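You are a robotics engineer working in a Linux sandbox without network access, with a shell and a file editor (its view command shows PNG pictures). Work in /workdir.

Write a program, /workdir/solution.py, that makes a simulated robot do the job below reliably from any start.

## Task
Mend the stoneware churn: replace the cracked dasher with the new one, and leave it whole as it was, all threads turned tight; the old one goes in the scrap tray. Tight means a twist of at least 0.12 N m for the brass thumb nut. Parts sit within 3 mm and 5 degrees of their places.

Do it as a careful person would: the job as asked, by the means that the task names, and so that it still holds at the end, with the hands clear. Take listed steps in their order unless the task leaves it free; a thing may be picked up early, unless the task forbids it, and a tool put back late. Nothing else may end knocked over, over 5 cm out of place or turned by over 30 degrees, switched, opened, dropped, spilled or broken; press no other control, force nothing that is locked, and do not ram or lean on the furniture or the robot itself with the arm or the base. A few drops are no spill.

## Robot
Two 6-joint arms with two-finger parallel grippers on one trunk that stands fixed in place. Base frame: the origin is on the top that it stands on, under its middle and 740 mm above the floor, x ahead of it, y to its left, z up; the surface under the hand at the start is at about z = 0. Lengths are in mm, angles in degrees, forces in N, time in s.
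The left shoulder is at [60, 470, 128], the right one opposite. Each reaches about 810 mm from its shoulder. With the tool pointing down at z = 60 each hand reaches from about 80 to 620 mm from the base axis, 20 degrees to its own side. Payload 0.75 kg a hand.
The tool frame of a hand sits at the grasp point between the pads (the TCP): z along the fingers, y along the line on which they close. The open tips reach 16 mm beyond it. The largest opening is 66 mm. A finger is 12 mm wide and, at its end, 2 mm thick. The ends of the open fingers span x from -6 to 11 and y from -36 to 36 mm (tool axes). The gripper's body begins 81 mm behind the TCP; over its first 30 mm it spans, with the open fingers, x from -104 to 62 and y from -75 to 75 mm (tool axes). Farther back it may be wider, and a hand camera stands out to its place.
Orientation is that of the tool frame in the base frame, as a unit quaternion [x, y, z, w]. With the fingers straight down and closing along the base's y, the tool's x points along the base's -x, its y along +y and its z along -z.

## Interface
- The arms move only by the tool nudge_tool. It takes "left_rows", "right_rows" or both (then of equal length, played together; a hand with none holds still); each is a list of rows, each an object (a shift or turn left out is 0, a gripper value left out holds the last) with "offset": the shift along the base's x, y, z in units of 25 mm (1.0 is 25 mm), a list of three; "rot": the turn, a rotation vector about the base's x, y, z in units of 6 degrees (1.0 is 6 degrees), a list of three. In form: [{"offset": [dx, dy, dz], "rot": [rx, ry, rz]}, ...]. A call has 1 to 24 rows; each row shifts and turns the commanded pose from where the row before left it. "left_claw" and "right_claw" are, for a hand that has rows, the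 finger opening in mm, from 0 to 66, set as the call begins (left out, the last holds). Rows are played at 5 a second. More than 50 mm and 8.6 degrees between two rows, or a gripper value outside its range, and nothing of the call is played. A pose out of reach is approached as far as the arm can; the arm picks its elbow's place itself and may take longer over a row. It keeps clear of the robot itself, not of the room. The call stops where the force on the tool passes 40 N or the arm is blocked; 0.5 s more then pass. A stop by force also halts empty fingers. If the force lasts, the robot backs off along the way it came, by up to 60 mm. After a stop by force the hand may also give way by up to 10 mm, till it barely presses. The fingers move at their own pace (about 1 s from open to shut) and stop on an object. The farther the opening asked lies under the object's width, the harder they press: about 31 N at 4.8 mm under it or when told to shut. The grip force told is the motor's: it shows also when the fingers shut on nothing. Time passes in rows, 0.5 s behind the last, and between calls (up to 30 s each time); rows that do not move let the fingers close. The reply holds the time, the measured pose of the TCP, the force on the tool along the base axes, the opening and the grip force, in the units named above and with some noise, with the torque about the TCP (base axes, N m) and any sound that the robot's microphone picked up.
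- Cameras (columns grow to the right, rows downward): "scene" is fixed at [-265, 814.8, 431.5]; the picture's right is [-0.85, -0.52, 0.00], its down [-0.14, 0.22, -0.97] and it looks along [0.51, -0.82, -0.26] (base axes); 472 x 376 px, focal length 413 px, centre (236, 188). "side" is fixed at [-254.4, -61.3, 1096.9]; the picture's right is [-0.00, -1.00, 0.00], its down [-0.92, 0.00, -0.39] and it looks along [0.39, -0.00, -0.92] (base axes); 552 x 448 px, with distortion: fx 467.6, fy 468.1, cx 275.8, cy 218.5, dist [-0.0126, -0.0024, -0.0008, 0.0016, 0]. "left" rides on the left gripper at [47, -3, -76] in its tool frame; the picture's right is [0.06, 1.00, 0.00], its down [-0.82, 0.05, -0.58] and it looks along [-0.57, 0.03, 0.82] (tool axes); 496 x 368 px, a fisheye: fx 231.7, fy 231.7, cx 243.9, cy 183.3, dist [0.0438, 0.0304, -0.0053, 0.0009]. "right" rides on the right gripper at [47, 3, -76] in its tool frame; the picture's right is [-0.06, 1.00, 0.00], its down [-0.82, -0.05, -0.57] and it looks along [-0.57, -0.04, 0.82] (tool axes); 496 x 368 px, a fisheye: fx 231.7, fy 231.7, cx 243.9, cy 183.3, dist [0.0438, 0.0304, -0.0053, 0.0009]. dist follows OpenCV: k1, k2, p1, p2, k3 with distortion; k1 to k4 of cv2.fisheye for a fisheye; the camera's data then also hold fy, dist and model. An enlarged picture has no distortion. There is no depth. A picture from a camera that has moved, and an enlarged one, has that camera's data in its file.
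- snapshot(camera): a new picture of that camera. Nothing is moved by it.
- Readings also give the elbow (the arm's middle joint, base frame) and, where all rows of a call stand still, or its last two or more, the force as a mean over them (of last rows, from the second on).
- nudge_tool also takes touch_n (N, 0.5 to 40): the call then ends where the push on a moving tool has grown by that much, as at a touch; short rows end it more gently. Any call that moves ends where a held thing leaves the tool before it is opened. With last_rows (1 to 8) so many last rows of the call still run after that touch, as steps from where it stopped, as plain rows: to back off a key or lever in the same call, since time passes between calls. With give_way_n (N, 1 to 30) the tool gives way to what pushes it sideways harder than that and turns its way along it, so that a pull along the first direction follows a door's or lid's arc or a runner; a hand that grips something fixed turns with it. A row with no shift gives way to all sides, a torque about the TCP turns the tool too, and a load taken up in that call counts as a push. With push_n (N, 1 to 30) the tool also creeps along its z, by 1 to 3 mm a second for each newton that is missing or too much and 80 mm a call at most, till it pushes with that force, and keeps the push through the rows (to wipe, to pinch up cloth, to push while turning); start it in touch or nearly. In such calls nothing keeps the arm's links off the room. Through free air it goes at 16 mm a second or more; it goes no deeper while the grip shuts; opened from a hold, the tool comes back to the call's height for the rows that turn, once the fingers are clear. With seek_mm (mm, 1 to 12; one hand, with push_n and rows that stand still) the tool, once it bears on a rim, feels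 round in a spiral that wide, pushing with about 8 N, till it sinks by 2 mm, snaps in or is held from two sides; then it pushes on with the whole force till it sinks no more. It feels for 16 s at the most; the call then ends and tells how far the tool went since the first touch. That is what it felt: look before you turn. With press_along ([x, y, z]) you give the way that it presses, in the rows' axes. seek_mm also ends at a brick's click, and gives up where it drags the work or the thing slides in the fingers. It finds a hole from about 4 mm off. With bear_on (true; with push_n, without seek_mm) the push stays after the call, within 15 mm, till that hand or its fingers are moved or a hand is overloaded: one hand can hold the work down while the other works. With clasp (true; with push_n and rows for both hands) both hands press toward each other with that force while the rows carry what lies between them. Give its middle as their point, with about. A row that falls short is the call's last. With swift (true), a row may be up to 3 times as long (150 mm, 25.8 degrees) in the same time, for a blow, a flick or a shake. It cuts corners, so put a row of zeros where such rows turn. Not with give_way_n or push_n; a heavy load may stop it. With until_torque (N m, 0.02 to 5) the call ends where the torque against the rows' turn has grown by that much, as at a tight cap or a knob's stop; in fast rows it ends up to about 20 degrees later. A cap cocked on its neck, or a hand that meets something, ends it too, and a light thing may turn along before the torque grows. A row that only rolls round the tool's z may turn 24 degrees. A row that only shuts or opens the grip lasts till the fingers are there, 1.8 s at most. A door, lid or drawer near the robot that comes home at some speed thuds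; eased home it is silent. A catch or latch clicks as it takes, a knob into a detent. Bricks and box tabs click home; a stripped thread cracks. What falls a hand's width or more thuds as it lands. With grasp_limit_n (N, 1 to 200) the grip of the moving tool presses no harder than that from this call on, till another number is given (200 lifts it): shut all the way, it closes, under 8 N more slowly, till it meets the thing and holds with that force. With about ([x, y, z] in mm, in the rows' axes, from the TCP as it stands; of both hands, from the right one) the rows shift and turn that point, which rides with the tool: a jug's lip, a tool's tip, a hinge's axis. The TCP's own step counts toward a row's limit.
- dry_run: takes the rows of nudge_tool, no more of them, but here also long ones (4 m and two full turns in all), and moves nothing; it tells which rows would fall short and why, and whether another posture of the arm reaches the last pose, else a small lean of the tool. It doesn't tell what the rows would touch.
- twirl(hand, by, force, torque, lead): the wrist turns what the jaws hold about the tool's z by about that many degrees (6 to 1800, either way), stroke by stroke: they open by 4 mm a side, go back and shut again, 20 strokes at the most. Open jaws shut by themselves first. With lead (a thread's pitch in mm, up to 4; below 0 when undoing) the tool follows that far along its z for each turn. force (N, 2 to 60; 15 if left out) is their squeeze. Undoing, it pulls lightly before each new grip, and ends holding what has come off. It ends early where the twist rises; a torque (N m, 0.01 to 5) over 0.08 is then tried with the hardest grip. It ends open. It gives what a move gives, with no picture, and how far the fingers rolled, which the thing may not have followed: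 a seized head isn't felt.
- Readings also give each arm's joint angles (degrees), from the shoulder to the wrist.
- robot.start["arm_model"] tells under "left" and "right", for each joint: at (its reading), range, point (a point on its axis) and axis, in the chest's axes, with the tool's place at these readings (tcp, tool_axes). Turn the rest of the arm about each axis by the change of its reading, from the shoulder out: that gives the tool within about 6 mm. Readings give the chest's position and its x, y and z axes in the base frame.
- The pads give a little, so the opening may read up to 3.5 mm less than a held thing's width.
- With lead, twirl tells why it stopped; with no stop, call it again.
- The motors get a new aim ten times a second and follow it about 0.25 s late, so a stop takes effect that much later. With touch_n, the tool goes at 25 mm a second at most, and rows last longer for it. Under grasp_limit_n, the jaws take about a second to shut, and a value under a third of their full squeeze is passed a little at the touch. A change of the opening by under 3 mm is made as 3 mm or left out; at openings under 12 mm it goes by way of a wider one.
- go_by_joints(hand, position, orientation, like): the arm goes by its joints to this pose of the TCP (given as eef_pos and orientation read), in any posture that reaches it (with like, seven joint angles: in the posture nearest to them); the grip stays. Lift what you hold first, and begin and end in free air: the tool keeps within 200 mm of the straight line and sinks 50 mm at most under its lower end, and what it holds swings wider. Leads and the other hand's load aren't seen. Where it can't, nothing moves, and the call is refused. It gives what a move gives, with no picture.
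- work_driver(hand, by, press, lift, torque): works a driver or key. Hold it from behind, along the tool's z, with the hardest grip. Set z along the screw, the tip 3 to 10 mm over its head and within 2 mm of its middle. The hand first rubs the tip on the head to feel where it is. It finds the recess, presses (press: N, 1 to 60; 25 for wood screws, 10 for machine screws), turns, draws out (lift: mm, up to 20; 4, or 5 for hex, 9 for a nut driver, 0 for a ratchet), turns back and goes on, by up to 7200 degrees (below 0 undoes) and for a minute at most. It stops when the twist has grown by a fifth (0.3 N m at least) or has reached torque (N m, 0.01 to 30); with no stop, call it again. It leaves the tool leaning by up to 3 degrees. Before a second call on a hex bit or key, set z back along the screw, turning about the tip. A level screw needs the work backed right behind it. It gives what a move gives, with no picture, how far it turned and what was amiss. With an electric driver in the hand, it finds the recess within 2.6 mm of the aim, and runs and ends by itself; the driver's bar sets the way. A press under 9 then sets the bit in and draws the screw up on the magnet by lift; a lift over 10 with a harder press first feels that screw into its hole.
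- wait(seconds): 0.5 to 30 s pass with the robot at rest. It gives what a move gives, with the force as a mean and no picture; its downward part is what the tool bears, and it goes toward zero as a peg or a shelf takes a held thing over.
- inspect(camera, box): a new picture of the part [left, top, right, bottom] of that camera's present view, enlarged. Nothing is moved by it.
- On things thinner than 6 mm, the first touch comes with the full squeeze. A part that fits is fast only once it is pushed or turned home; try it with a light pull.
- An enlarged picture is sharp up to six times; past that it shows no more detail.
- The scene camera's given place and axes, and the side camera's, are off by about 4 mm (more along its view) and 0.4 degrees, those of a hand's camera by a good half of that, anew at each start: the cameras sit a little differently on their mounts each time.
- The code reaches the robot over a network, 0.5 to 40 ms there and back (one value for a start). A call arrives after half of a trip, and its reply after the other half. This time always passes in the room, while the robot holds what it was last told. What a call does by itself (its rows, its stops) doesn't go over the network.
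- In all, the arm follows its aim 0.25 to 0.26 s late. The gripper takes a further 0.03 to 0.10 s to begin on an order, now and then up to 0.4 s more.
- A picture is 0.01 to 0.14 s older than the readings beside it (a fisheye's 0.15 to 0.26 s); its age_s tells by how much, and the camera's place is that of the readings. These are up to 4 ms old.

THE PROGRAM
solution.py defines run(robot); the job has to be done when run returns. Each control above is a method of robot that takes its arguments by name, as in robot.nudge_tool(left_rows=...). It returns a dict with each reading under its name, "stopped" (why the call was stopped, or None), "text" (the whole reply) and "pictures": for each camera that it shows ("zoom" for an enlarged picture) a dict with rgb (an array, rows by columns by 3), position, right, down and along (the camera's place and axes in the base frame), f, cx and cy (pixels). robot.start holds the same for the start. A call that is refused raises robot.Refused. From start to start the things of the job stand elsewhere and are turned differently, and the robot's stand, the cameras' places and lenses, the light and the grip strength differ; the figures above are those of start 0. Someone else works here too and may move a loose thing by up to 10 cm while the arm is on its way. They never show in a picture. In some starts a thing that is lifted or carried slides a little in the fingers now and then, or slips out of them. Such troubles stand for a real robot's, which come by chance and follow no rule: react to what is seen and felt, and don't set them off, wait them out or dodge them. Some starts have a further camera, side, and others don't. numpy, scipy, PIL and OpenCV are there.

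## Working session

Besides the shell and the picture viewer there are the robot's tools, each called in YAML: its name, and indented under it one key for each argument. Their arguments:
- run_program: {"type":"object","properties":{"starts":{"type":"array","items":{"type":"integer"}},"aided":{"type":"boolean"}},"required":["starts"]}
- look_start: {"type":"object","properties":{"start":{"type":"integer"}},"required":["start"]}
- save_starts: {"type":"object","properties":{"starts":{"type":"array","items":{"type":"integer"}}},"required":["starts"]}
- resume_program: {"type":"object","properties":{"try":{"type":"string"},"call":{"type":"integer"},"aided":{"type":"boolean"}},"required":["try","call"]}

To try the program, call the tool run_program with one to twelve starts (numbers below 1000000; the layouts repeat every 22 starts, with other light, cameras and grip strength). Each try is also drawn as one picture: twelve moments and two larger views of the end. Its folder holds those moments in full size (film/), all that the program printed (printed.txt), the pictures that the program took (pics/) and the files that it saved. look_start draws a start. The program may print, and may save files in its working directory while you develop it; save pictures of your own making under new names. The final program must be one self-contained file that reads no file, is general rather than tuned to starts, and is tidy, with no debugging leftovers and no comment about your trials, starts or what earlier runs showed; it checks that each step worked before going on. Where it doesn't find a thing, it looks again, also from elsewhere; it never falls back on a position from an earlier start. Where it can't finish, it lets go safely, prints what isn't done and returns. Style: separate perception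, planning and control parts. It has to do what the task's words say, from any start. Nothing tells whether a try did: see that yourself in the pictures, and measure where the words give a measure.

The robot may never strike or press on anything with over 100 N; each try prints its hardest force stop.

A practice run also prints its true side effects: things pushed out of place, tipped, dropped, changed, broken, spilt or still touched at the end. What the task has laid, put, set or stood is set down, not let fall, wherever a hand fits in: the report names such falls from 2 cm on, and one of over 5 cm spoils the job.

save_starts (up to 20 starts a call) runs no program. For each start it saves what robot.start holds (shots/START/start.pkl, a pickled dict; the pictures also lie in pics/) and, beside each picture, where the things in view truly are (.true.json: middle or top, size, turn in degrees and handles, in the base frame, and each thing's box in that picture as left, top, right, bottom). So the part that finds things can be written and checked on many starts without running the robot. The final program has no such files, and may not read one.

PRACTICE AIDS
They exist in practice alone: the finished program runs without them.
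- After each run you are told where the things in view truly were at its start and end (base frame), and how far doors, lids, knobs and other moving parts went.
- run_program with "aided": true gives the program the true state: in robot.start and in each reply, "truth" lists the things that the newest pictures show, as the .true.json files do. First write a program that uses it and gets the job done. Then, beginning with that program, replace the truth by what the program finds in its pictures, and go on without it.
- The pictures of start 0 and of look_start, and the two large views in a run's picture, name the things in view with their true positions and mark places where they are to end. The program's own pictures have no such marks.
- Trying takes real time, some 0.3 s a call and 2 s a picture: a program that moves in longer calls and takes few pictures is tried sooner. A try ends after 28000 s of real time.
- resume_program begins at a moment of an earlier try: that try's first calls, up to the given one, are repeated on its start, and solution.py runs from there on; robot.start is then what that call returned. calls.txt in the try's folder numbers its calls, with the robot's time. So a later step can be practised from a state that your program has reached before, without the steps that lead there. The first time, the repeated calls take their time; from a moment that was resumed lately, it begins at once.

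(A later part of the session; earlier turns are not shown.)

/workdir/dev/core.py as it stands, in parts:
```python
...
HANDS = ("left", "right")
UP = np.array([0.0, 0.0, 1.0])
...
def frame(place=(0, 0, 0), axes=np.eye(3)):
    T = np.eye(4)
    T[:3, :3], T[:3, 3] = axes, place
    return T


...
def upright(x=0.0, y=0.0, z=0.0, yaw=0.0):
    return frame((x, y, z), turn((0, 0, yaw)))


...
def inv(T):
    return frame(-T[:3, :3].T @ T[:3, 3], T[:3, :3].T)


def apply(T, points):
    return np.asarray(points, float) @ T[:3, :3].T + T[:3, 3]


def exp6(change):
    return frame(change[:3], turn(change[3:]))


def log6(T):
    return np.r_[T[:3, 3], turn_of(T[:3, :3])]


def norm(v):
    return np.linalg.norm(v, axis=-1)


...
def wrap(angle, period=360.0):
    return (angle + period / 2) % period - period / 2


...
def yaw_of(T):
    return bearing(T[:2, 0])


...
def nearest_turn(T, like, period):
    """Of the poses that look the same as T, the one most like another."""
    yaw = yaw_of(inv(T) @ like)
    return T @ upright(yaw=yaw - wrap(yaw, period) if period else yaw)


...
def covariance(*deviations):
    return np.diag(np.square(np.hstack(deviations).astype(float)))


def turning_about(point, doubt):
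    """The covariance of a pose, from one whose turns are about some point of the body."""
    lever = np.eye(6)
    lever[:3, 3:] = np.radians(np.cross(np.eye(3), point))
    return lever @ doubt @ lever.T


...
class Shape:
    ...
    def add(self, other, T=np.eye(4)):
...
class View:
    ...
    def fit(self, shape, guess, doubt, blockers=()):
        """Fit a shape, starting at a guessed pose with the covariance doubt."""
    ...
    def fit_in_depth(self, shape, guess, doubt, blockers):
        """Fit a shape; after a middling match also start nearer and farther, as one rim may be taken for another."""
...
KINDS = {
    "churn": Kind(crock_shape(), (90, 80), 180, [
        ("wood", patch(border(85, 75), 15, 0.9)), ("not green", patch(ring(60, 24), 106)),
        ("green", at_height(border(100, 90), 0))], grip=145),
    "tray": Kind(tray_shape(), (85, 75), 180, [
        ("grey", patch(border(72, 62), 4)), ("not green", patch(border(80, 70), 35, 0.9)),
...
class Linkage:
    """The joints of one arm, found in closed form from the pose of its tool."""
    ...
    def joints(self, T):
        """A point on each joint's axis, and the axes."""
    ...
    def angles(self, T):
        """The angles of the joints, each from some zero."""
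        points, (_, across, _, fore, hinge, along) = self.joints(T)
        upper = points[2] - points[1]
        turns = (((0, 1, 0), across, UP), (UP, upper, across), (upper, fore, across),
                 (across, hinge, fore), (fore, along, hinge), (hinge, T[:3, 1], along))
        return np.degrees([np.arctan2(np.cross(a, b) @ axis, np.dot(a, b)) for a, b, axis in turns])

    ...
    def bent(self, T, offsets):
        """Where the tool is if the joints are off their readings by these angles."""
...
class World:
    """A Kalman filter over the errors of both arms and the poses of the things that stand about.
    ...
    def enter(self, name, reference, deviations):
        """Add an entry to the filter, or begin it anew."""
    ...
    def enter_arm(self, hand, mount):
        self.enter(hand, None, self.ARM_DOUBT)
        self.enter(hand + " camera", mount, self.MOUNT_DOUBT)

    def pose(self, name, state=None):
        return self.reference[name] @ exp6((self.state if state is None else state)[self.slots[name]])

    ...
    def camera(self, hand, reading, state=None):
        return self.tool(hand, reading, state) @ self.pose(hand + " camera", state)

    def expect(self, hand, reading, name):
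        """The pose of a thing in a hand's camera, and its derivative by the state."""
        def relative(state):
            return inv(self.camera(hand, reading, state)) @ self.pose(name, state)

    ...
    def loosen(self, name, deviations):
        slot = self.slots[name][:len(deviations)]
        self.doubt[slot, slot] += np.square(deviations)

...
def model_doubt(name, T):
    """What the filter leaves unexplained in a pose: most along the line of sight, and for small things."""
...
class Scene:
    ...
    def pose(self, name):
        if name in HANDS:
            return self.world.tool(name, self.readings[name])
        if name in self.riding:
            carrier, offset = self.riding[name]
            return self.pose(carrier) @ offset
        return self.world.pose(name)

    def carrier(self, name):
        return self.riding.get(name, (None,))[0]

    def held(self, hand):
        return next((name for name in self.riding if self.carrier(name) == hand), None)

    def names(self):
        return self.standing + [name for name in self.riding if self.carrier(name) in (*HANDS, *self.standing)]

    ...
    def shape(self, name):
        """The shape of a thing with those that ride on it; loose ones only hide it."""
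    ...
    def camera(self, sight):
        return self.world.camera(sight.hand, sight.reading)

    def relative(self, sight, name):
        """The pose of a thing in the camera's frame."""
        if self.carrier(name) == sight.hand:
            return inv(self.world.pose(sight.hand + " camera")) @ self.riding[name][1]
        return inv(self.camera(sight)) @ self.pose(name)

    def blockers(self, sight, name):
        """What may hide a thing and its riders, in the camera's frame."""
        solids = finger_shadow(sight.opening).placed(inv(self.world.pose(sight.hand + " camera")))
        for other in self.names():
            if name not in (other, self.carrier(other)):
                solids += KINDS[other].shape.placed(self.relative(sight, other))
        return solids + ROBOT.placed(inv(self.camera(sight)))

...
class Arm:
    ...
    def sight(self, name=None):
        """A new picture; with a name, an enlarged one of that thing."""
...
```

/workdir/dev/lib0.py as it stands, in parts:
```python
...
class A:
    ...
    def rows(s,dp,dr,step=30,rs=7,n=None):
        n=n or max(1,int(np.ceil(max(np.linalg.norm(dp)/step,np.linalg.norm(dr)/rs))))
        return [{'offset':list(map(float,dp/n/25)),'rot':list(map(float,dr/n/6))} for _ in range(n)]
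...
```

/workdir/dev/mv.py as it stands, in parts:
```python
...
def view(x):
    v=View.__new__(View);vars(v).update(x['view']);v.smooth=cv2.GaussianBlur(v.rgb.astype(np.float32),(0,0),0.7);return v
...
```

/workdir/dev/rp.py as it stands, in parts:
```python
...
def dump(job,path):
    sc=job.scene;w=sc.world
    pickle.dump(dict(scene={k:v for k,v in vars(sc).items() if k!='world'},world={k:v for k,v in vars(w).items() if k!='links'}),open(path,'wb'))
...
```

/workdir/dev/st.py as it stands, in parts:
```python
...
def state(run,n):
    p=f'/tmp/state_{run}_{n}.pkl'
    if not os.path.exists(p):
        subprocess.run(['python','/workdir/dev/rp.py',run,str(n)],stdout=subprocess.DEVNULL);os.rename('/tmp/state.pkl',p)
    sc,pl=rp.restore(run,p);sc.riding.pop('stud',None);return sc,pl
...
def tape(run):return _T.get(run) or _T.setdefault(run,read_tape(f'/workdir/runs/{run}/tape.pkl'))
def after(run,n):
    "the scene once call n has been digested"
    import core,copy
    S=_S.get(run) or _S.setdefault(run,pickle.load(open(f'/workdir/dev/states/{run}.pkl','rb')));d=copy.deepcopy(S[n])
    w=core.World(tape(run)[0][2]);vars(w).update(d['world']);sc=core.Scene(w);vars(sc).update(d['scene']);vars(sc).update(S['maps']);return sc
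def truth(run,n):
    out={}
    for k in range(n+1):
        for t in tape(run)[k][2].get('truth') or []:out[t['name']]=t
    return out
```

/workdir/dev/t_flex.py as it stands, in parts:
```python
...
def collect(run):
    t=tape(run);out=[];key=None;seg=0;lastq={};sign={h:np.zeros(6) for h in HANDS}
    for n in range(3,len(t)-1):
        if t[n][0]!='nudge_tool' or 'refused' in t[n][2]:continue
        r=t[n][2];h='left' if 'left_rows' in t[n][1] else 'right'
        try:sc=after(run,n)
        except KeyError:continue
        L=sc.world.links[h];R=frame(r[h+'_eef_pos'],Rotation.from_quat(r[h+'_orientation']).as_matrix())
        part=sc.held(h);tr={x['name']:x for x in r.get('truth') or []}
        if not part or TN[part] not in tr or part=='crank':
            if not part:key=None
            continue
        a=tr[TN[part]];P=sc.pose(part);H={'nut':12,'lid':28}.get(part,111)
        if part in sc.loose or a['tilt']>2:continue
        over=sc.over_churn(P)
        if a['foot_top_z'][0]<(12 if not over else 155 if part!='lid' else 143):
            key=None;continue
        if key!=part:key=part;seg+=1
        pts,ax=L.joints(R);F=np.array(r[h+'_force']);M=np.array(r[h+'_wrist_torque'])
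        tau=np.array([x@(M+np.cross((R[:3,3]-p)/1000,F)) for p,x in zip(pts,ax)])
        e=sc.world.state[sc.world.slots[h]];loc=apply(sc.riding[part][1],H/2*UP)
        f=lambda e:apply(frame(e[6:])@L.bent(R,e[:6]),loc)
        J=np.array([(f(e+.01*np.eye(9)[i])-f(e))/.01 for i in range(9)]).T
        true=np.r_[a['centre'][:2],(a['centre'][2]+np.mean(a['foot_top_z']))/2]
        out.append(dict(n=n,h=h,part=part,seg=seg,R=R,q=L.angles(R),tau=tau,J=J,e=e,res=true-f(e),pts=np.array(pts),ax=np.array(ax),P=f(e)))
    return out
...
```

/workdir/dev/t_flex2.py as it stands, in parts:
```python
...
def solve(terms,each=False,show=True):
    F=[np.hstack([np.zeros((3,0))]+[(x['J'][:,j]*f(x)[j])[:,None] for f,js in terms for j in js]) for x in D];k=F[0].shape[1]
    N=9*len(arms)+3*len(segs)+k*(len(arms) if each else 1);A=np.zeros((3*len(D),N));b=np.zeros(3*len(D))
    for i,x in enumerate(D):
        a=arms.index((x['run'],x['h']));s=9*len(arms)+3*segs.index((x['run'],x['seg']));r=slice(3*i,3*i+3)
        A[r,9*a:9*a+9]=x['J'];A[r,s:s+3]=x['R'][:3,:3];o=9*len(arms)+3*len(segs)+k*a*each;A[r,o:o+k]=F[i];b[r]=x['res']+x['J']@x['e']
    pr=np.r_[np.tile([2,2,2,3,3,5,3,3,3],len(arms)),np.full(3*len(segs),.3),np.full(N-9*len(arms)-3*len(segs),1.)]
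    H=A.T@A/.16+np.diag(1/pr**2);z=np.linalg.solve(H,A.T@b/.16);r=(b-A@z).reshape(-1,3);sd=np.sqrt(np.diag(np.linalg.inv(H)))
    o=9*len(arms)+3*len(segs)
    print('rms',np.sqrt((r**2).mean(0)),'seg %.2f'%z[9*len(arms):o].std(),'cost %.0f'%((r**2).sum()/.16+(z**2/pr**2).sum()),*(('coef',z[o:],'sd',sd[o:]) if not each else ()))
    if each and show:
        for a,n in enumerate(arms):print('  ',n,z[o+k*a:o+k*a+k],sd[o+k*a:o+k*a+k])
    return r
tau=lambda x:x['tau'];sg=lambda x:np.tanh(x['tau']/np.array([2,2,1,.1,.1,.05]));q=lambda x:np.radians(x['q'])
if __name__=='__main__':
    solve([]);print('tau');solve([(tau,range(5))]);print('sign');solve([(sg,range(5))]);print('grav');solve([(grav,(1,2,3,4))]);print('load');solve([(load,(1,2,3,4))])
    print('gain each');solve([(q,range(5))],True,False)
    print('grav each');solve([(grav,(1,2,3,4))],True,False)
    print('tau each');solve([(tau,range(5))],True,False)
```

```bash
cd /workdir/dev; export OMP_NUM_THREADS=1 OPENBLAS_NUM_THREADS=1; cat > t_vis.py <<'E'
# loose fits of all observed things of a run -> /tmp/vis_RUN.pkl
import sys,re;from st import *
TN={'churn':'stoneware churn','new dasher':'new dasher','old dasher':'cracked dasher','lid':'wooden churn lid','crank':'red churn crank','nut':'brass thumb nut'}
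for run in sys.argv[1:]:
    t=tape(run);out=[]
    L={int(m[1]):m[2] for m in (re.match(r' *(\d+) +# observe ([a-z ]+?) (?:True|False) m (\S+)',l) for l in open(f'/workdir/runs/{run}/log.txt')) if m}
    for n,name in L.items():
        if n>=len(t)-1 or name not in TN:continue
        sc=after(run,n);s=sight(run,n,sc)
        if name not in sc.standing:continue
        sc.loose=set(sc.riding)-({'lid'} if sc.carrier('crank')=='churn' and n<120 else set())
        T=sc.relative(s,name);doubt=turning_about(inv(T)[:3,3],covariance([2]*3,[.7]*3))+covariance([.5]*3,[.5]*3);sh,bl=sc.shape(name),sc.blockers(s,name)
        f=s.view.fit_in_depth(sh,T,doubt,bl);g=f.pose;f=s.view.fit(sh,g,doubt,bl)
        if f.match<.7 or f.seen<.15:continue
        info=np.linalg.inv(f.doubt)-np.linalg.inv(doubt);tr=truth(run,n).get(TN[name])
        out.append(dict(n=n,h=s.hand,R=s.reading,name=name,T=f.pose,info=info,doubt=f.doubt,m=f.match,seen=f.seen,true=tr,held=sc.held(s.hand),P=sc.pose(name),Tf=T,cam=sc.world.pose(s.hand+' camera'),e=sc.world.state[sc.world.slots[s.hand]],mount=sc.world.reference[s.hand+' camera']))
    pickle.dump(out,open(f'/tmp/vis_{run}.pkl','wb'));print(run,len(L),len(out))
E
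(python t_vis.py 021_start5 021_start15 022_start31 022_start37 024_start27 &  python t_vis.py 023_start23 023_start26 024_start24 ; wait)
```

```text
023_start23 61 60
023_start26 58 58
024_start24 54 46
021_start5 52 52
021_start15 24 24
022_start31 56 55
022_start37 71 70
024_start27 87 84
```

```bash
cd /workdir/dev; export OMP_NUM_THREADS=1 OPENBLAS_NUM_THREADS=1; cat > t_vis2.py <<'E'
import sys,glob,pickle;from st import *
import t_flex2 as X
np.set_printoptions(precision=2,suppress=True,linewidth=200)
V=[]
if os.path.exists('/tmp/V.pkl'):V=pickle.load(open('/tmp/V.pkl','rb'))
else:
  for p in sorted(glob.glob('/tmp/vis_*.pkl')):
    run=p[9:-4];st=tape(run)[0][2];D=pickle.load(open(p,'rb'));E={h:[x['e'] for x in D if x['h']==h][-1] for h in HANDS if any(x['h']==h for x in D)}
    for x in D:
        if x['name']=='crank' or not x['true'] or x['true']['tilt']>0:continue
        L=Linkage(st,x['h']);R=x['R'];a=x['true'];k=KINDS[x['name']]
        P=upright(*a['centre'][:2],4 if a['foot_top_z'][0]>2 else 0,a['yaw']);e=np.r_[E[x['h']],np.zeros(6)];g=frame(k.grip*UP)
        cam=lambda e:frame(e[6:9])@L.bent(R,e[:6])@x['mount']@exp6(e[9:])
        P=nearest_turn(P,cam(e)@x['T'],k.period)
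        f=lambda e:log6(inv(x['T']@g)@inv(cam(e))@P@g)
        x['J6']=np.array([(f(e+.01*np.eye(15)[i])-f(e))/.01 for i in range(15)]).T;x['r']=f(e);x['e0']=e;x['run']=run
        lev=np.linalg.inv(turning_about(k.grip*UP,np.eye(6))) ;Lm=np.eye(6);Lm[:3,3:]=np.radians(np.cross(np.eye(3),-k.grip*UP))
        x['C']=Lm@(x['doubt']+model_doubt(x['name'],x['T']))@Lm.T;x['Pw']=P
        pts,ax=L.joints(R);x.update(pts=np.array(pts),ax=np.array(ax),q=L.angles(R),part=x['held'],Pt=R[:3,3]);V.append(x)
  pickle.dump(V,open('/tmp/V.pkl','wb'))
arms=sorted({(x['run'],x['h']) for x in V})
def load(x):
    m={'lid':.15,'nut':.04,None:0}.get(x['part'],.1);return np.array([x['ax'][j]@np.cross((x['R'][:3,3]+30*x['R'][:3,2]-x['pts'][j])/1000,[0,0,-9.81*m]) for j in range(6)])
def solve(shared=(),each=(),mount=1.,show=False,prior=1.):
    def feats(x,terms):return np.hstack([np.zeros((6,0))]+[(x['J6'][:,j]*f(x)[j])[:,None] for f,js in terms for j in js])
    ks,ke=feats(V[0],shared).shape[1],feats(V[0],each).shape[1];m=15+ke;N=m*len(arms)+ks
    pr=np.r_[np.tile(np.r_[[2,2,2,3,3,5,2,2,2],mount*np.array([.25,.25,.4,.1,.1,.1]),[prior]*ke],len(arms)),[2.]*ks]
    w=np.ones(len(V))
    for it in range(3):
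        H=np.diag(1/pr**2);b=np.zeros(N);rows=[]
        for x,wi in zip(V,w):
            a=arms.index((x['run'],x['h']));A=np.zeros((6,N));A[:,m*a:m*a+m]=np.c_[x['J6'],feats(x,each)];A[:,N-ks:]=feats(x,shared)
            y=x['J6']@x['e0']-x['r'];W=np.linalg.inv(x['C']+covariance(.3,.3,.1,.03,.03,.35 if KINDS[x['name']].period else 99));H+=wi*A.T@W@A;b+=wi*A.T@W@y;rows.append((A,y,W))
        z=np.linalg.solve(H,b);R=np.array([A@z-y for A,y,W in rows]);c=np.array([r@W@r for r,(A,y,W) in zip(R,rows)]);w=1/(1+c/15)
    ch=np.array([x['name']=='churn' for x in V])
    print('cost %.0f'%((15*np.log(1+c/15)).sum()+(z**2/pr**2).sum()),'churn rms',np.sqrt((R[ch]**2).mean(0)),'shared',z[N-ks:],np.sqrt(np.diag(np.linalg.inv(H)))[N-ks:])
    if show:
        for a,n in enumerate(arms):print('  ',n,sum((x['run'],x['h'])==n for x in V),z[m*a:m*a+m].round(1).tolist())
    return R,c,z
grav=X.grav;q=X.q
if __name__=='__main__':
    print(len(V));solve(show=True);print('mount x4');solve(mount=4)
    print('grav');solve([(grav,(1,2,3,4))]);print('load');solve([(load,(1,2,3,4))]);print('gain');solve([(q,range(6))])
    print('gain each');solve(each=[(q,range(6))]);print('grav each');solve(each=[(grav,(1,2,3,4))])
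    s=lambda x:np.sin(q(x));c=lambda x:np.cos(q(x));print('sin each');solve(each=[(s,range(6)),(c,range(6))])
E
python t_vis2.py
```

```text
429
cost 1522 churn rms [0.73 0.62 0.85 0.26 0.35 0.36] shared [] []
   ('021_start15', 'left') 5 [-1.0, 0.6, -0.4, 3.6, 0.4, -2.5, 0.1, -1.6, 0.3, -0.0, 0.0, -0.0, 0.0, -0.0, -0.0]
   ('021_start15', 'right') 18 [0.1, -0.3, 0.1, -1.0, -0.8, 1.9, -2.8, 1.2, 0.4, 0.2, 0.0, -0.0, 0.1, -0.1, -0.1]
   ('021_start5', 'left') 38 [-0.7, 0.4, -0.3, 1.9, 1.5, 1.7, 3.8, -0.4, -0.0, 0.1, -0.2, -0.3, -0.0, -0.1, -0.1]
   ('021_start5', 'right') 11 [0.1, -0.0, -0.2, -1.3, -0.1, 0.9, -2.7, 1.1, 1.1, 0.1, 0.0, 0.2, 0.1, 0.1, 0.0]
   ('022_start31', 'left') 44 [0.4, -0.4, -0.2, 0.0, 1.2, 5.6, 1.3, -0.8, -1.6, -0.0, -0.2, -0.2, 0.1, -0.0, -0.0]
   ('022_start31', 'right') 8 [-0.2, -0.1, 0.4, 0.5, 0.6, -1.2, 2.8, 0.3, 1.0, 0.1, 0.0, -0.0, 0.0, -0.0, -0.0]
   ('022_start37', 'left') 4 [-1.2, 0.1, 0.4, 3.6, 0.0, -3.0, 2.6, -2.5, 0.7, -0.1, 0.1, -0.0, 0.0, -0.0, 0.0]
   ('022_start37', 'right') 63 [0.3, -0.3, 0.0, -1.2, -0.8, 2.2, -2.6, 0.9, -0.0, 0.2, -0.0, 0.0, -0.0, 0.1, 0.1]
   ('023_start23', 'left') 45 [1.0, -0.1, 0.0, -3.2, -2.1, 0.2, -7.0, 2.1, -0.3, -0.1, -0.3, -0.5, -0.1, 0.0, 0.0]
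   ('023_start23', 'right') 12 [-0.7, -0.1, -0.0, 2.5, -2.3, -0.1, -7.5, -2.4, -0.6, 0.2, 0.0, 0.1, -0.0, 0.0, -0.0]
   ('023_start26', 'left') 1 [-0.2, -0.3, 0.1, 0.9, -0.5, 4.7, 0.0, 0.2, -0.1, 0.0, -0.0, -0.0, -0.0, 0.0, 0.0]
   ('023_start26', 'right') 54 [-0.3, 0.2, -0.4, 0.5, 3.0, 2.1, 8.2, 0.3, -0.4, 0.4, -0.0, 0.0, 0.2, -0.2, -0.2]
   ('024_start24', 'left') 31 [-1.4, 0.5, 0.2, 3.8, 1.5, -0.7, 6.3, -2.5, 0.2, 0.2, -0.2, -0.3, 0.1, -0.2, -0.2]
   ('024_start24', 'right') 14 [-0.5, -0.2, 0.3, 1.3, 0.2, -4.4, 1.5, -1.1, 1.3, 0.1, 0.0, 0.3, 0.1, -0.0, -0.0]
   ('024_start27', 'left') 61 [-0.6, 0.4, -0.4, 1.8, 1.5, 1.7, 3.7, -0.3, -0.3, -0.1, 0.0, -0.2, 0.1, -0.1, -0.1]
   ('024_start27', 'right') 20 [0.2, -0.1, -0.1, -1.2, 0.0, 1.0, -1.8, 2.2, 1.3, -0.1, 0.1, 0.2, 0.0, 0.0, 0.0]
mount x4
cost 1445 churn rms [0.72 0.63 0.85 0.25 0.34 0.36] shared [] []
grav
cost 1514 churn rms [0.72 0.62 0.85 0.25 0.35 0.35] shared [-0.01 -0.02  0.17  0.01] [0.   0.02 0.2  0.1 ]
load
cost 1519 churn rms [0.73 0.62 0.85 0.26 0.35 0.35] shared [ 0.02 -0.04 -1.12 -0.31] [0.04 0.07 0.72 0.55]
gain
cost 1488 churn rms [0.72 0.62 0.84 0.26 0.35 0.34] shared [-0.06  0.04  0.11 -0.03  0.06 -0.06] [0.04 0.04 0.02 0.13 0.05 0.02]
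gain each
cost 1350 churn rms [0.68 0.62 0.82 0.26 0.33 0.33] shared [] []
grav each
cost 1455 churn rms [0.7  0.62 0.84 0.25 0.34 0.35] shared [] []
sin each
cost 1302 churn rms [0.69 0.61 0.82 0.26 0.32 0.33] shared [] []
```

```bash
cd /workdir/dev; export OMP_NUM_THREADS=1 OPENBLAS_NUM_THREADS=1; python - <<'E'
from t_vis2 import *
R,c,z=solve()
for x,r,ci in zip(V,R,c):
    if x['run']=='024_start24' and x['h']=='left':print(x['n'],x['name'][:5],(x['held'] or '-')[:3],x['q'].round().astype(int),'m%.2f s%.2f'%(x['m'],x['seen']),'e',x['e'][:6].round(1),'res',(x['Pw'][:3,:3]@r[:3]).round(1),r[3:].round(1))
E
```

```text
cost 1522 churn rms [0.73 0.62 0.85 0.26 0.35 0.36] shared [] []
24 churn - [-75  29  40   0 112   0] m0.93 s0.98 e [-0.2  0.3  0.4  3.5  1.6 -0.2] res [-0.6  0.1  0.4] [-0.1  0.2 -0.1]
34 churn - [-72  23  65  -4  90 -71] m0.92 s0.80 e [-1.   0.9 -0.5  3.8  1.3  2.5] res [-0.5  0.4  0.1] [-0.2 -0.4 -0.1]
36 churn - [-73  24  67  -4  88  -3] m0.96 s0.82 e [-1.1  0.7 -0.2  3.7  1.2  2.1] res [-0.1  0.3  0. ] [-0.2  0.1 -0. ]
38 churn - [-72  24  67  -4  88  68] m0.90 s0.82 e [-1.2  0.8 -0.2  3.8  1.3  1.9] res [-0.2 -0.2 -0.1] [ 0.2 -0.1 -0.5]
40 churn - [-72  23  65  -4  90 148] m0.94 s0.78 e [-1.2  0.8 -0.1  3.9  1.3  1.8] res [-0.4  0.1 -0.9] [ 0.  -0.3  0. ]
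49 churn - [-72  24  74  -4  81 151] m0.97 s0.62 e [-1.2  0.8 -0.2  4.   1.4  1.9] res [-0.1 -0.4 -0.3] [-0.  -0.5 -0.4]
53 churn - [-72  24  74  -4  81 151] m0.98 s0.63 e [-1.2  0.8 -0.2  4.   1.4  1.9] res [-0.2 -0.3 -0.2] [-0.1 -0.4 -0.4]
57 churn - [-72  24  74  -4  81 151] m0.97 s0.63 e [-1.2  0.8 -0.2  4.   1.4  1.9] res [ 0.3  0.2 -0.2] [-0.1 -0.4  0.1]
61 churn - [-72  24  74  -4  81 151] m0.94 s0.64 e [-1.3  0.8 -0.2  4.   1.4  1.9] res [0.2 0.2 0.1] [-0.1 -0.4  0.3]
65 churn - [-72  24  74  -4  81 152] m0.96 s0.65 e [-1.3  0.8 -0.2  4.1  1.4  1.9] res [ 0.2 -0.2 -0.3] [-0.  -0.4  0.3]
69 churn - [-72  24  74  -4  81 151] m0.92 s0.65 e [-1.3  0.8 -0.2  4.1  1.4  1.9] res [-0.   0.1  0. ] [-0.2 -0.4  0.3]
73 churn - [-72  24  74  -4  81 151] m0.97 s0.65 e [-1.3  0.8 -0.2  4.1  1.4  2. ] res [ 0.1  0.3 -0. ] [-0.2 -0.5  0.3]
95 nut - [-92   8 112  -5  59   6] m0.81 s1.00 e [-1.5  0.7 -0.2  4.1  1.4  1.7] res [ 0.6  0.1 -0. ] [ 0.2  0.4 -0.3]
97 churn - [-72  23  68  -4  88 -55] m0.93 s0.78 e [-1.5  0.7 -0.2  4.   1.3  1.7] res [ 0.2 -0.2  0.5] [-0.3 -0.1 -0. ]
121 churn - [-72  24  70  -4  86  -2] m0.91 s0.78 e [-1.3  0.8 -0.2  3.9  1.4  1.8] res [0.2 0.2 0.5] [-0.1 -0.1  0.1]
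145 lid - [-46   2 116  -4  63  -8] m0.97 s0.91 e [-1.4  0.7 -0.1  3.8  1.3  1.8] res [0.1 0.9 0.2] [-0.6 -0.3 -0.3]
327 new d - [-83  45  44  -4  80  -1] m0.86 s1.00 e [-1.   0.7 -0.1  3.7  1.4  0.1] res [ 0.5 -0.2 -0.5] [ 0.   0.  -0.2]
331 new d - [-83  48  48  -4  72   0] m0.83 s1.00 e [-0.9  0.7 -0.1  3.6  1.5  0.2] res [ 1.2  0.  -0.1] [ 0.  -0.  -0.1]
342 churn new [-69  19  63 -10  90   0] m0.95 s0.63 e [-1.   0.7 -0.1  3.5  1.5  0.2] res [ 0.2 -0.3 -0.2] [-0.1  0.1  0. ]
345 churn new [-69  18  65 -10  87  45] m0.75 s0.42 e [-1.   0.7 -0.   3.5  1.4  0.3] res [-0.2 -0.5 -0.8] [ 0.2 -0.4  0.5]
368 churn - [-68  17  82 -11  72  48] m0.88 s0.65 e [-1.   0.8 -0.   3.6  1.5  0.2] res [ 0.2 -0.7 -0.5] [ 0.4 -0.1  0.2]
371 lid - [-47  -1 115  -3  63   0] m0.96 s0.97 e [-1.1  0.7 -0.3  3.6  1.5  0.2] res [0.4 0.4 1.1] [-0.5 -0.4 -0.2]
375 lid - [-46   5 121  -4  52   0] m0.94 s0.88 e [-1.1  0.7 -0.2  3.6  1.4  0.2] res [0.5 0.8 0.8] [-0.3 -0.3 -0.3]
388 churn lid [-51  33  52  -3  94  25] m0.93 s0.61 e [-1.4  0.8 -0.1  3.6  1.3 -0.3] res [-1.4 -0.4 -0.5] [-0.1 -0.3  0. ]
475 churn lid [-50  32  53  -4  93  25] m0.99 s0.59 e [-1.4  0.8 -0.1  3.7  1.3 -0.3] res [-1.5 -0.5 -0.9] [-0.2 -0.3 -0.1]
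566 churn lid [-51  34  50  -2  96  25] m0.96 s0.63 e [-1.5  0.8 -0.1  3.7  1.3 -0.3] res [-1.5 -0.8 -0.8] [-0.1 -0.2  0. ]
652 churn lid [-50  33  51  -3  95  25] m0.97 s0.62 e [-1.5  0.7 -0.1  3.7  1.3 -0.3] res [-1.5 -0.3 -0.8] [-0.2 -0.2  0.2]
725 churn lid [-50  33  51  -3  95  25] m0.97 s0.61 e [-1.5  0.7 -0.1  3.7  1.3 -0.3] res [-1.9 -0.2 -0.9] [-0.2 -0.2  0.1]
795 churn lid [-50  34  50  -3  96  25] m0.95 s0.65 e [-1.5  0.7 -0.1  3.7  1.3 -0.3] res [-1.5 -0.4 -0.4] [-0.1 -0.2  0.3]
856 churn lid [-52  37  46   0 101  24] m0.96 s0.62 e [-1.5  0.7 -0.1  3.7  1.3 -0.3] res [-2.2 -0.6 -0.5] [-0.3 -0.2 -0. ]
929 lid - [-46   6 112  -4  67 -15] m0.92 s0.92 e [-1.3  0.5  0.1  4.   1.3 -0.4] res [0.8 0.7 0.8] [-0.5 -0.3 -0.3]
```

```bash
cd /workdir/dev; export OMP_NUM_THREADS=1 OPENBLAS_NUM_THREADS=1; cat > t_ekf0.py <<'E'
# events for the offline filter test
import sys,glob;from st import *
TN={'churn':'stoneware churn','new dasher':'new dasher','old dasher':'cracked dasher','lid':'wooden churn lid','crank':'red churn crank','nut':'brass thumb nut'}
ALL={}
for p in sorted(glob.glob('/tmp/vis_*.pkl')):
    run=p[9:-4];t=tape(run);vis={x['n']:x for x in pickle.load(open(p,'rb'))};ev=[];prev=None;c=None;key=None;pics=0
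    for n in range(6,len(t)-1):
        try:sc=after(run,n)
        except KeyError:continue
        tr={x['name']:x for x in t[n][2].get('truth') or []};c=tr.get(TN['churn'],c)
        if prev:
            for name in sc.standing:
                if name in TN and (name not in prev.standing or np.abs(prev.world.reference[name]-sc.world.reference[name]).max()>0):ev.append(('new',name))
            if 'churn' in sc.standing and 'churn' in prev.standing and t[n][0]=='nudge_tool':
                i=sc.world.slots['churn'][0];d=sc.world.doubt[i,i]-prev.world.doubt[i,i]
                if d>.1:ev.append(('loosen',np.sqrt(d)))
        prev=sc
        if n in vis:ev.append(('see',vis[n]))
        if t[n][0]!='nudge_tool':pics+=1;continue
        h='left' if 'left_rows' in t[n][1] else 'right';part=sc.held(h)
        if part not in('new dasher','nut','lid') or TN[part] not in tr or not c or 'new dasher' not in sc.riding:continue
        a=tr[TN[part]];P=sc.pose(part);C=sc.pose('churn');mid={'nut':6,'lid':14,'new dasher':55}[part]
        if norm((P-C)[:2,3])>6 or not (153 if part!='lid' else 141)<P[2,3]<172:continue
        if (part,pics)!=key:key=(part,pics);ev.append(('hover',part,n,h,[]))
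        next(e for e in ev[::-1] if e[0]=='hover')[4].append((sc.readings[h],apply(inv(sc.world.pose(h+' camera'))@sc.riding[part][1],mid*UP),np.array(a['centre'][:2])-c['centre'][:2]))
    ALL[run]=dict(ev=ev,start={k:v for k,v in t[0][2].items() if k!='pictures'},mounts={h:sc.world.reference[h+' camera'] for h in HANDS})
pickle.dump(ALL,open('/tmp/ekf.pkl','wb'))
E
python t_ekf0.py
cat > t_ekf.py <<'E'
import sys,pickle;from core import *
np.set_printoptions(precision=1,suppress=True,linewidth=200)
ALL=pickle.load(open('/tmp/ekf.pkl','rb'))
def go(walk=(.03,.002),side=0,depth=.1,base=.15,shift=1,mount=.1,each=.3,ang=.3,show=False):
    out={};inn=[]
    for run,R in ALL.items():
        World.ARM_DOUBT=[1.5,1.5,1.5,2,2,4]+[shift]*3;World.MOUNT_DOUBT=[.25,.25,.4]+[mount]*3
        w=World(R['start']);new=set();seen=set()
        for h in HANDS:w.enter_arm(h,R['mounts'][h])
        for e in R['ev']:
            if e[0]=='new':new.add(e[1])
            elif e[0]=='loosen':w.loosen('churn',[e[1],e[1],0,0,0,1])
            elif e[0]=='see':
                x=e[1];name,h=x['name'],x['h'];k=KINDS[name];fresh=name in new or name not in w.slots
                if fresh:
                    T=w.camera(h,x['R'])@x['T'];w.enter(name,upright(*T[:2,3],round(x['P'][2,3]/4)*4,yaw_of(T)),[50,50,.2,.1,.1,50]);new.discard(name)
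                q=w.links[h].angles(x['R'])[:5];ch=norm(wrap(q-w.postures.get(h,q)));w.postures[h]=q;w.loosen(h,[walk[0]+walk[1]*ch]*6)
                w.loosen(name,[each,each,0,0,0,each if k.period else 50])
                for it in range(2 if len(seen)<4 else 1):
                    if it==0:s0=w.state.copy()
                    g,J=w.expect(h,x['R'],name);d=log6(inv(g)@nearest_turn(x['T'],g,k.period))
                    pivot,size=k.grip*UP,np.sqrt(k.shape.edges[:,:3].var(0).sum());s=inv(g)[:3,3]-pivot;m=inv(g)[:3,3]-k.shape.edges[:,:3].mean(0)
                    M=covariance([base]*3,[ang+3/size]*3);M[:3,:3]+=np.outer(s,s)*(depth/size)**2+np.eye(3)*(side*norm(s))**2
                    S=J@w.doubt@J.T+x['doubt']+turning_about(pivot,M);K=w.doubt@J.T@np.linalg.inv(S);w.state=s0+K@(d+J@(w.state-s0))
                w.doubt=w.doubt-K@S@K.T;seen.add(x['n'])
                if not fresh and name=='churn':
                    g=w.expect(h,x['R'],name)[0];inn.append((norm(s),norm((apply(inv(g)@x['T'],pivot)-pivot)[:2])))
            elif len(e[4])>1:
                _,part,n,h,S=e;E=[]
                for r,p,tr in S:
                    P=apply(w.camera(h,r),p);E.append((P-apply(w.pose('churn'),P[2]*UP))[:2]-tr)
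                out.setdefault((run,part),[]).append(np.mean(E,0))
    if show:
        for k,v in out.items():print(k,*v[:3])
    inn=np.array(inn)
    return '  '.join('%s %.2f max %.1f'%(p,np.sqrt(np.mean([np.mean(norm(np.array(v))**2) for k,v in out.items() if k[1]==p])),max(norm(v[0]) for k,v in out.items() if k[1]==p)) for p in('new dasher','lid','nut'))+'  close res %.2f'%np.sqrt(np.mean(inn[inn[:,0]<170,1]**2))
if __name__=='__main__':
    print(go(show=True))
    for kw in eval(sys.argv[1]):print(kw,go(**kw))
E
time python t_ekf.py "[dict(walk=(.03,0)),dict(walk=(0,0)),dict(walk=(.01,0),side=.003),dict(walk=(.01,0),side=.003,shift=5),dict(walk=(.01,0),side=.003,shift=5,mount=.25),dict(walk=(.01,0),side=.005,shift=5,mount=.25),dict(walk=(.01,0),side=.002,depth=.4,shift=5,mount=.25)]"
```

```text
('021_start5', 'lid') [ 1.9 -0.1]
('021_start5', 'nut') [ 0.5 -0.1]
('022_start31', 'new dasher') [0.2 1.2]
('022_start31', 'lid') [ 1.8 -0.5]
('022_start31', 'nut') [ 0.5 -0.3]
('022_start37', 'new dasher') [-2.7  1.3]
('022_start37', 'lid') [0.1 1.4]
('022_start37', 'nut') [-0.3  0.5]
('023_start23', 'new dasher') [1.2 1.4] [1.1 1.8] [1.2 2.2]
('023_start23', 'lid') [-0.6  0.8] [-1.   0.6] [-0.8  0.3]
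('023_start23', 'nut') [0.  0.2] [0.1 0.5] [-0.   0.1]
('023_start26', 'new dasher') [0.6 0.2] [0.5 0.2] [0.7 0.2]
('023_start26', 'lid') [1.  0.7] [ 0.3 -0.1] [ 0.2 -0.3]
('023_start26', 'nut') [0.3 0.4] [0.6 0.5] [0.4 0.1]
('024_start24', 'new dasher') [0.1 0.9] [-0.2  0.9] [-0.2  0.7]
('024_start24', 'lid') [-1.7 -1.8] [-1.6 -1.6] [-1.5 -1.3]
('024_start27', 'new dasher') [-0.2  1.4] [-0.3  1.3] [-0.4  1.5]
('024_start27', 'lid') [ 1.2 -0.2] [ 1.2 -0.2] [ 1.7 -0.5]
('024_start27', 'nut') [ 0.5 -0.4] [ 0.1 -1.8] [ 0.1 -1.3]
new dasher 1.67 max 2.9  lid 1.66 max 2.5  nut 0.83 max 0.7  close res 0.52
{'walk': (0.03, 0)} new dasher 1.34 max 2.0  lid 1.38 max 1.7  nut 0.78 max 0.7  close res 0.59
{'walk': (0, 0)} new dasher 1.29 max 1.7  lid 1.18 max 1.8  nut 0.80 max 1.0  close res 0.62
{'walk': (0.01, 0), 'side': 0.003} new dasher 1.31 max 1.7  lid 1.17 max 1.8  nut 0.77 max 0.8  close res 0.63
{'walk': (0.01, 0), 'side': 0.003, 'shift': 5} new dasher 1.36 max 1.8  lid 1.17 max 1.8  nut 0.80 max 0.9  close res 0.63
{'walk': (0.01, 0), 'side': 0.003, 'shift': 5, 'mount': 0.25} new dasher 1.42 max 1.9  lid 1.20 max 1.8  nut 0.80 max 0.9  close res 0.63
{'walk': (0.01, 0), 'side': 0.005, 'shift': 5, 'mount': 0.25} new dasher 1.41 max 1.9  lid 1.12 max 1.7  nut 0.79 max 0.9  close res 0.66
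{'walk': (0.01, 0), 'side': 0.002, 'depth': 0.4, 'shift': 5, 'mount': 0.25} new dasher 1.38 max 1.7  lid 1.06 max 1.9  nut 0.82 max 0.9  close res 0.62
real	0m53.594s
user	0m53.513s
sys	0m0.056s
```

```bash
cd /workdir/dev; export OMP_NUM_THREADS=1 OPENBLAS_NUM_THREADS=1; python - <<'E'
import re
s=open('t_ekf.py').read()
s=s.replace("out.setdefault((run,part),[]).append(np.mean(E,0))","out.setdefault((run,part),[]).append(r[:2,:2].T@np.mean(E,0) if show=='tool' else w.pose('churn')[:2,:2].T@np.mean(E,0) if show=='churn' else np.mean(E,0))")
s=s.replace("    print(go(show=True))\n","").replace("for k,v in out.items():print(k,*v[:3])","for k,v in sorted(out.items(),key=lambda kv:kv[0][1]):print(k,*v[:3])")
open('t_ekf.py','w').write(s)
E
python t_ekf.py "[dict(walk=(.005,0),side=.002,depth=.3,shift=5,mount=.2,show='tool')]"
```

```text
('021_start5', 'lid') [-0.7  1.1]
('022_start31', 'lid') [-0.5  0.8]
('022_start37', 'lid') [-0.9  0.9]
('023_start23', 'lid') [ 0.8 -0. ] [ 0.7 -0.5] [ 0.3 -0.4]
('023_start26', 'lid') [-1.8 -0.6] [-0.8 -0.3] [-0.6 -0.3]
('024_start24', 'lid') [-1.  -0.4] [-0.8 -0.4] [-0.6 -0.3]
('024_start27', 'lid') [-0.2 -0.6] [-0.1 -0.6] [-0.4 -0.2]
('022_start31', 'new dasher') [-1.5 -0.4]
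('022_start37', 'new dasher') [-0.8  1.1]
('023_start23', 'new dasher') [-1.5 -0.3] [-1.9 -0.3] [-2.5 -0.2]
('023_start26', 'new dasher') [-0.3  0.5] [-0.2  0.5] [-0.4  0.5]
('024_start24', 'new dasher') [-0.9  0.5] [-0.5  0.8] [-0.4  0.7]
('024_start27', 'new dasher') [-1.3  0.6] [-1.2  0.4] [-1.5  0.5]
('021_start5', 'nut') [-0.4  0.4]
('022_start31', 'nut') [-0.8  0.4]
('022_start37', 'nut') [-0.6  0.4]
('023_start23', 'nut') [0.2 0.4] [0.5 0.5] [0.2 0.3]
('023_start26', 'nut') [-1.  -0.2] [-1.1 -0.5] [-0.7 -0.3]
('024_start27', 'nut') [-0.6  0.2] [-1.1 -0.7] [-0.8 -0.5]
{'walk': (0.005, 0), 'side': 0.002, 'depth': 0.3, 'shift': 5, 'mount': 0.2, 'show': 'tool'} new dasher 1.31 max 1.6  lid 1.09 max 1.9  nut 0.82 max 1.0  close res 0.62
```

```bash
cd /workdir/dev; export OMP_NUM_THREADS=1 OPENBLAS_NUM_THREADS=1; cat > t_vis3.py <<'E'
from t_vis2 import *
Hd=[]
for x in X.D:
    sc=after(x['run'],x['n']);w=sc.world;h=x['h'];L=w.links[h];part=x['part'];H={'nut':12,'lid':28}.get(part,111)
    rel=apply(inv(w.pose(h+' camera'))@sc.riding[part][1],H/2*UP);true=x['res']+x['P'];M=w.reference[h+' camera']
    e=next((v['e0'] for v in V if (v['run'],v['h'])==(x['run'],h)),None)
    if e is None:continue
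    cam=lambda e:frame(e[6:9])@L.bent(x['R'],e[:6])@M@exp6(e[9:]);f=lambda e:apply(cam(e),rel)
    Hd.append(dict(run=x['run'],h=h,part=part,seg=x['seg'],J=np.array([(f(e+.01*np.eye(15)[i])-f(e))/.01 for i in range(15)]).T,r=f(e)-true,e0=e,ray=cam(e)[:3,:3]@rel,ax=x['R'][:3,:3],cam=cam(e)))
for x in V:
    k=KINDS[x['name']];x['ray']=k.shape.edges[:,:3].mean(0)-inv(x['T'])[:3,3]
pickle.dump((V,Hd),open('/tmp/VH.pkl','wb'))
E
python t_vis3.py; cat > t_vis4.py <<'E'
import pickle;from core import *
np.set_printoptions(precision=2,suppress=True,linewidth=200)
V,Hd=pickle.load(open('/tmp/VH.pkl','rb'));arms=sorted({(x['run'],x['h']) for x in V});segs=sorted({(x['run'],x['seg']) for x in Hd})
kind=lambda n:n.split()[-1]
def solve(fv,fh,names,sd):
    N=15*len(arms)+3*len(segs)+len(names);o=N-len(names)
    pr=np.r_[np.tile([2,2,2,3,3,5,5,5,2,.25,.25,.4,.2,.2,.2],len(arms)),[.3]*3*len(segs),sd];rows=[]
    for x in V:
        a=arms.index((x['run'],x['h']));A=np.zeros((6,N));A[:,15*a:15*a+15]=x['J6']
        for k,v in fv(x).items():A[:,o+names.index(k)]=v
        rows.append((A,x['J6']@x['e0']-x['r'],np.linalg.inv(x['C']+covariance(.4,.4,.2,.03,.03,.35 if KINDS[x['name']].period else 99))))
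    for x in Hd:
        a=arms.index((x['run'],x['h']));A=np.zeros((3,N));A[:,15*a:15*a+15]=x['J'];s=15*len(arms)+3*segs.index((x['run'],x['seg']));A[:,s:s+3]=x['ax']
        for k,v in fh(x).items():A[:,o+names.index(k)]=v
        rows.append((A,x['J']@x['e0']-x['r'],np.linalg.inv(covariance(.35,.35,.6))))
    w=np.ones(len(rows))
    for it in range(2):
        H=np.diag(1/pr**2);b=np.zeros(N)
        for wi,(A,y,W) in zip(w,rows):H+=wi*A.T@W@A;b+=wi*A.T@W@y
        z=np.linalg.solve(H,b);R=[A@z-y for A,y,W in rows];c=np.array([r@W@r for r,(A,y,W) in zip(R,rows)]);w=1/(1+c/15)
    S=np.sqrt(np.diag(np.linalg.inv(H)))
    print('cost %.0f'%((15*np.log(1+c/15)).sum()+(z**2/pr**2).sum()),*['%s %.2f(%.2f)'%t for t in zip(names,z[o:],S[o:])],'mount',z[:15*len(arms)].reshape(-1,15)[:,9:].mean(0))
    return R,z
if __name__=='__main__':
    solve(lambda x:{},lambda x:{},[],[])
    K=['churn','dasher','lid','nut']
    fv=lambda x:{'s_'+kind(x['name']):np.r_[x['ray']/100,0,0,0]};fh=lambda x:{'h_'+kind(x['part']):x['ray']/100}
    solve(fv,fh,['s_'+k for k in K]+['h_'+k for k in K[1:]],[2]*7)
    fh2=lambda x:{'h_'+kind(x['part'])+a:x['ax'][:,i] for i,a in enumerate('xyz')}
    solve(fv,fh2,['s_'+k for k in K]+['h_'+k+a for k in K[1:] for a in 'xyz'],[2]*13)
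    fv2=lambda x:{**fv(x),**({'cx':np.eye(6)[0],'cy':np.eye(6)[1],'cz':np.eye(6)[2]} if x['name']=='churn' else {})}
    solve(fv2,fh2,['s_'+k for k in K]+['h_'+k+a for k in K[1:] for a in 'xyz']+['cx','cy','cz'],[2]*16)
E
python t_vis4.py
```

```text
cost 3028 mount [ 0.05 -0.06 -0.07  0.04 -0.03 -0.06]
cost 2988 s_churn 0.04(0.05) s_dasher 0.11(0.10) s_lid -0.01(0.10) s_nut 0.21(0.32) h_dasher 0.01(0.11) h_lid 0.04(0.11) h_nut -0.49(0.12) mount [ 0.05 -0.05 -0.04  0.05 -0.03 -0.05]
cost 2958 s_churn -0.02(0.06) s_dasher 0.02(0.11) s_lid -0.10(0.11) s_nut 0.09(0.32) h_dasherx 0.26(0.08) h_dashery -0.29(0.08) h_dasherz 0.23(0.13) h_lidx 0.10(0.08) h_lidy -0.10(0.08) h_lidz 0.20(0.12) h_nutx 0.32(0.08) h_nuty -0.00(0.08) h_nutz -0.28(0.12) mount [ 0.08 -0.02 -0.01  0.06 -0.03 -0.07]
cost 2935 s_churn -0.06(0.06) s_dasher 0.16(0.12) s_lid 0.09(0.13) s_nut 0.31(0.33) h_dasherx 0.24(0.08) h_dashery -0.27(0.08) h_dasherz -0.05(0.17) h_lidx 0.16(0.08) h_lidy -0.09(0.08) h_lidz -0.09(0.17) h_nutx 0.34(0.08) h_nuty 0.01(0.08) h_nutz -0.58(0.17) cx 0.23(0.06) cy -0.09(0.06) cz -0.38(0.16) mount [ 0.08 -0.02  0.01  0.06 -0.03 -0.07]
```

```bash
cd /workdir/dev; export OMP_NUM_THREADS=1 OPENBLAS_NUM_THREADS=1; cat t_lead2.py; python t_lead2.py 024_start27 449 468
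```

```text
# t_lead2.py RUN a b: the orders and readings, joint by joint
import sys;from data import *
run=sys.argv[1];a,b=int(sys.argv[2]),int(sys.argv[3])
t=read_tape(f'/workdir/runs/{run}/tape.pkl');st=t[0][2];W=World(st)
rd=lambda r,h:frame(r[h+'_eef_pos'],Rotation.from_quat(r[h+'_orientation']).as_matrix())
O={h:rd(st,h) for h in HANDS};prev={}
np.set_printoptions(precision=2,suppress=True,linewidth=220)
for n,(name,kw,r) in enumerate(t):
    h=None
    if name=='go_by_joints':
        h=kw['hand'];O[h]=frame(kw['position'],Rotation.from_quat(kw['orientation']).as_matrix())
    if name=='nudge_tool':
        h='left' if 'left_rows' in kw else 'right'
        for row in kw[h+'_rows']:O[h]=frame(O[h][:3,3]+25*np.array(row['offset']),turn(6*np.array(row['rot']))@O[h][:3,:3])
        if r['stopped']:O[h]=rd(r,h)
    if h:
        L=W.links[h];R=rd(r,h);qo,qr=L.angles(O[h]),L.angles(R);m,w=L.slack(R)
        if a<=n<=b and h in prev:print(n,h[0],'dO',wrap(qo-prev[h][0])[:5],'dR',wrap(qr-prev[h][1])[:5],'lead',(wrap(qo-qr)-m)[:5],'w%.2f'%w[1],(O[h]-R)[:3,3].round(1))
        prev[h]=qo,qr
449 l dO [-0.    0.04  1.29 -0.25 -1.76] dR [ 0.14  0.15  0.31 -0.31 -0.65] lead [-0.24  0.92  0.55 -0.42 -0.59] w1.31 [-3.  -1.9  1.8]
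450 l dO [ 0.    0.04  0.53 -0.23 -0.62] dR [ 0.09  0.02  0.54 -0.18 -0.53] lead [-0.33  0.94  0.53 -0.46 -0.68] w1.31 [-3.7 -2.6  1.8]
451 l dO [-0.    0.03  0.54 -0.24 -0.67] dR [ 0.1   0.03  0.68 -0.21 -0.85] lead [-0.42  0.94  0.4  -0.49 -0.51] w1.31 [-4.6 -2.9  2.5]
452 l dO [-0.02  0.06  0.48 -0.22 -0.51] dR [-0.05  0.03  0.27  0.07 -0.39] lead [-0.39  0.97  0.61 -0.78 -0.62] w1.31 [-5.4 -2.8  1.1]
453 l dO [ 0.01  0.01  0.14  1.32 -0.26] dR [-0.16 -0.06  0.17  0.47 -0.36] lead [-0.23  1.04  0.58  0.07 -0.52] w1.31 [-1.5 -1.   0.5]
454 l dO [-0.02 -0.01  0.09 -0.99  1.43] dR [ 0.    0.01 -0.01 -0.04  0.25] lead [-0.25  1.02  0.69 -0.89  0.66] w1.31 [-6.4  1.8 -0.6]
455 l dO [-0.01  0.02  0.17 -0.09 -1.65] dR [ 0.14 -0.14  0.25 -0.36 -0.62] lead [-0.41  1.17  0.61 -0.62 -0.38] w1.31 [-5.3 -2.  -0.9]
456 l dO [ 0.01 -0.01  0.07 -0.19  1.61] dR [ 0.03 -0.06  0.12 -0.07  0.2 ] lead [-0.43  1.22  0.57 -0.74  1.03] w1.31 [-7.7  2.  -1.9]
457 l dO [-0.02  0.01  0.19 -0.58 -1.98] dR [ 0.1   0.08 -0.14 -0.26  0.02] lead [-0.56  1.15  0.9  -1.07 -0.97] w1.31 [-7.5 -3.9 -1.9]
458 l dO [ 0.   -0.04 -1.44  1.61  2.06] dR [-0.21 -0.   -0.02  0.53  0.35] lead [-0.34  1.12 -0.51  0.01  0.75] w1.31 [-2.7 -1.3  5.4]
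459 l dO [-0.01  0.02  0.96 -1.19 -1.38] dR [ 0.    0.09 -0.1  -0.03 -0.15] lead [-0.35  1.05  0.55 -1.15 -0.48] w1.31 [-6.3 -3.   0.7]
460 l dO [ 0.    0.01  0.15  1.74 -0.22] dR [-0.13  0.   -0.01  0.4  -0.14] lead [-0.22  1.06  0.72  0.2  -0.56] w1.31 [-1.2 -0.5 -0.4]
461 l dO [-0.02 -0.01  0.09 -1.29  1.53] dR [ 0.09 -0.1   0.16 -0.31  0.16] lead [-0.33  1.15  0.64 -0.78  0.8 ] w1.31 [-6.8  1.9 -1.6]
462 l dO [-0.01  0.03  0.19  0.02 -1.98] dR [ 0.12 -0.17  0.29 -0.2  -0.66] lead [-0.46  1.34  0.54 -0.56 -0.51] w1.31 [-5.2 -2.9 -1.9]
463 l dO [-0.01 -0.02  0.06 -0.31  1.78] dR [-0.03 -0.03  0.04  0.04  0.31] lead [-0.44  1.36  0.55 -0.92  0.96] w1.31 [-8.1  1.4 -3. ]
464 l dO [-0.02  0.04  0.18 -0.62 -2.15] dR [ 0.11 -0.04  0.05 -0.3  -0.22] lead [-0.56  1.43  0.68 -1.24 -0.97] w1.31 [-7.7 -5.1 -3.1]
465 l dO [-0.   -0.03 -1.23  1.79  2.09] dR [-0.09  0.21 -0.37  0.27  0.62] lead [-0.48  1.2  -0.18  0.28  0.5 ] w1.31 [-3.1 -1.1  2.9]
466 l dO [-0.02  0.02  0.65 -1.59 -1.21] dR [ 0.05 -0.01  0.   -0.23 -0.28] lead [-0.55  1.23  0.46 -1.09 -0.43] w1.31 [-7.6 -3.8 -0.4]
467 l dO [ 0.01  0.01  0.13  1.83 -0.13] dR [-0.23  0.07 -0.07  0.61 -0.02] lead [-0.32  1.18  0.66  0.13 -0.54] w1.31 [-2.1 -1.1 -1.2]
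468 l dO [-0.02 -0.01  0.11 -1.31  1.48] dR [ 0.08 -0.11  0.18 -0.25  0.06] lead [-0.42  1.27  0.59 -0.93  0.89] w1.31 [-8.   1.4 -2.4]
```

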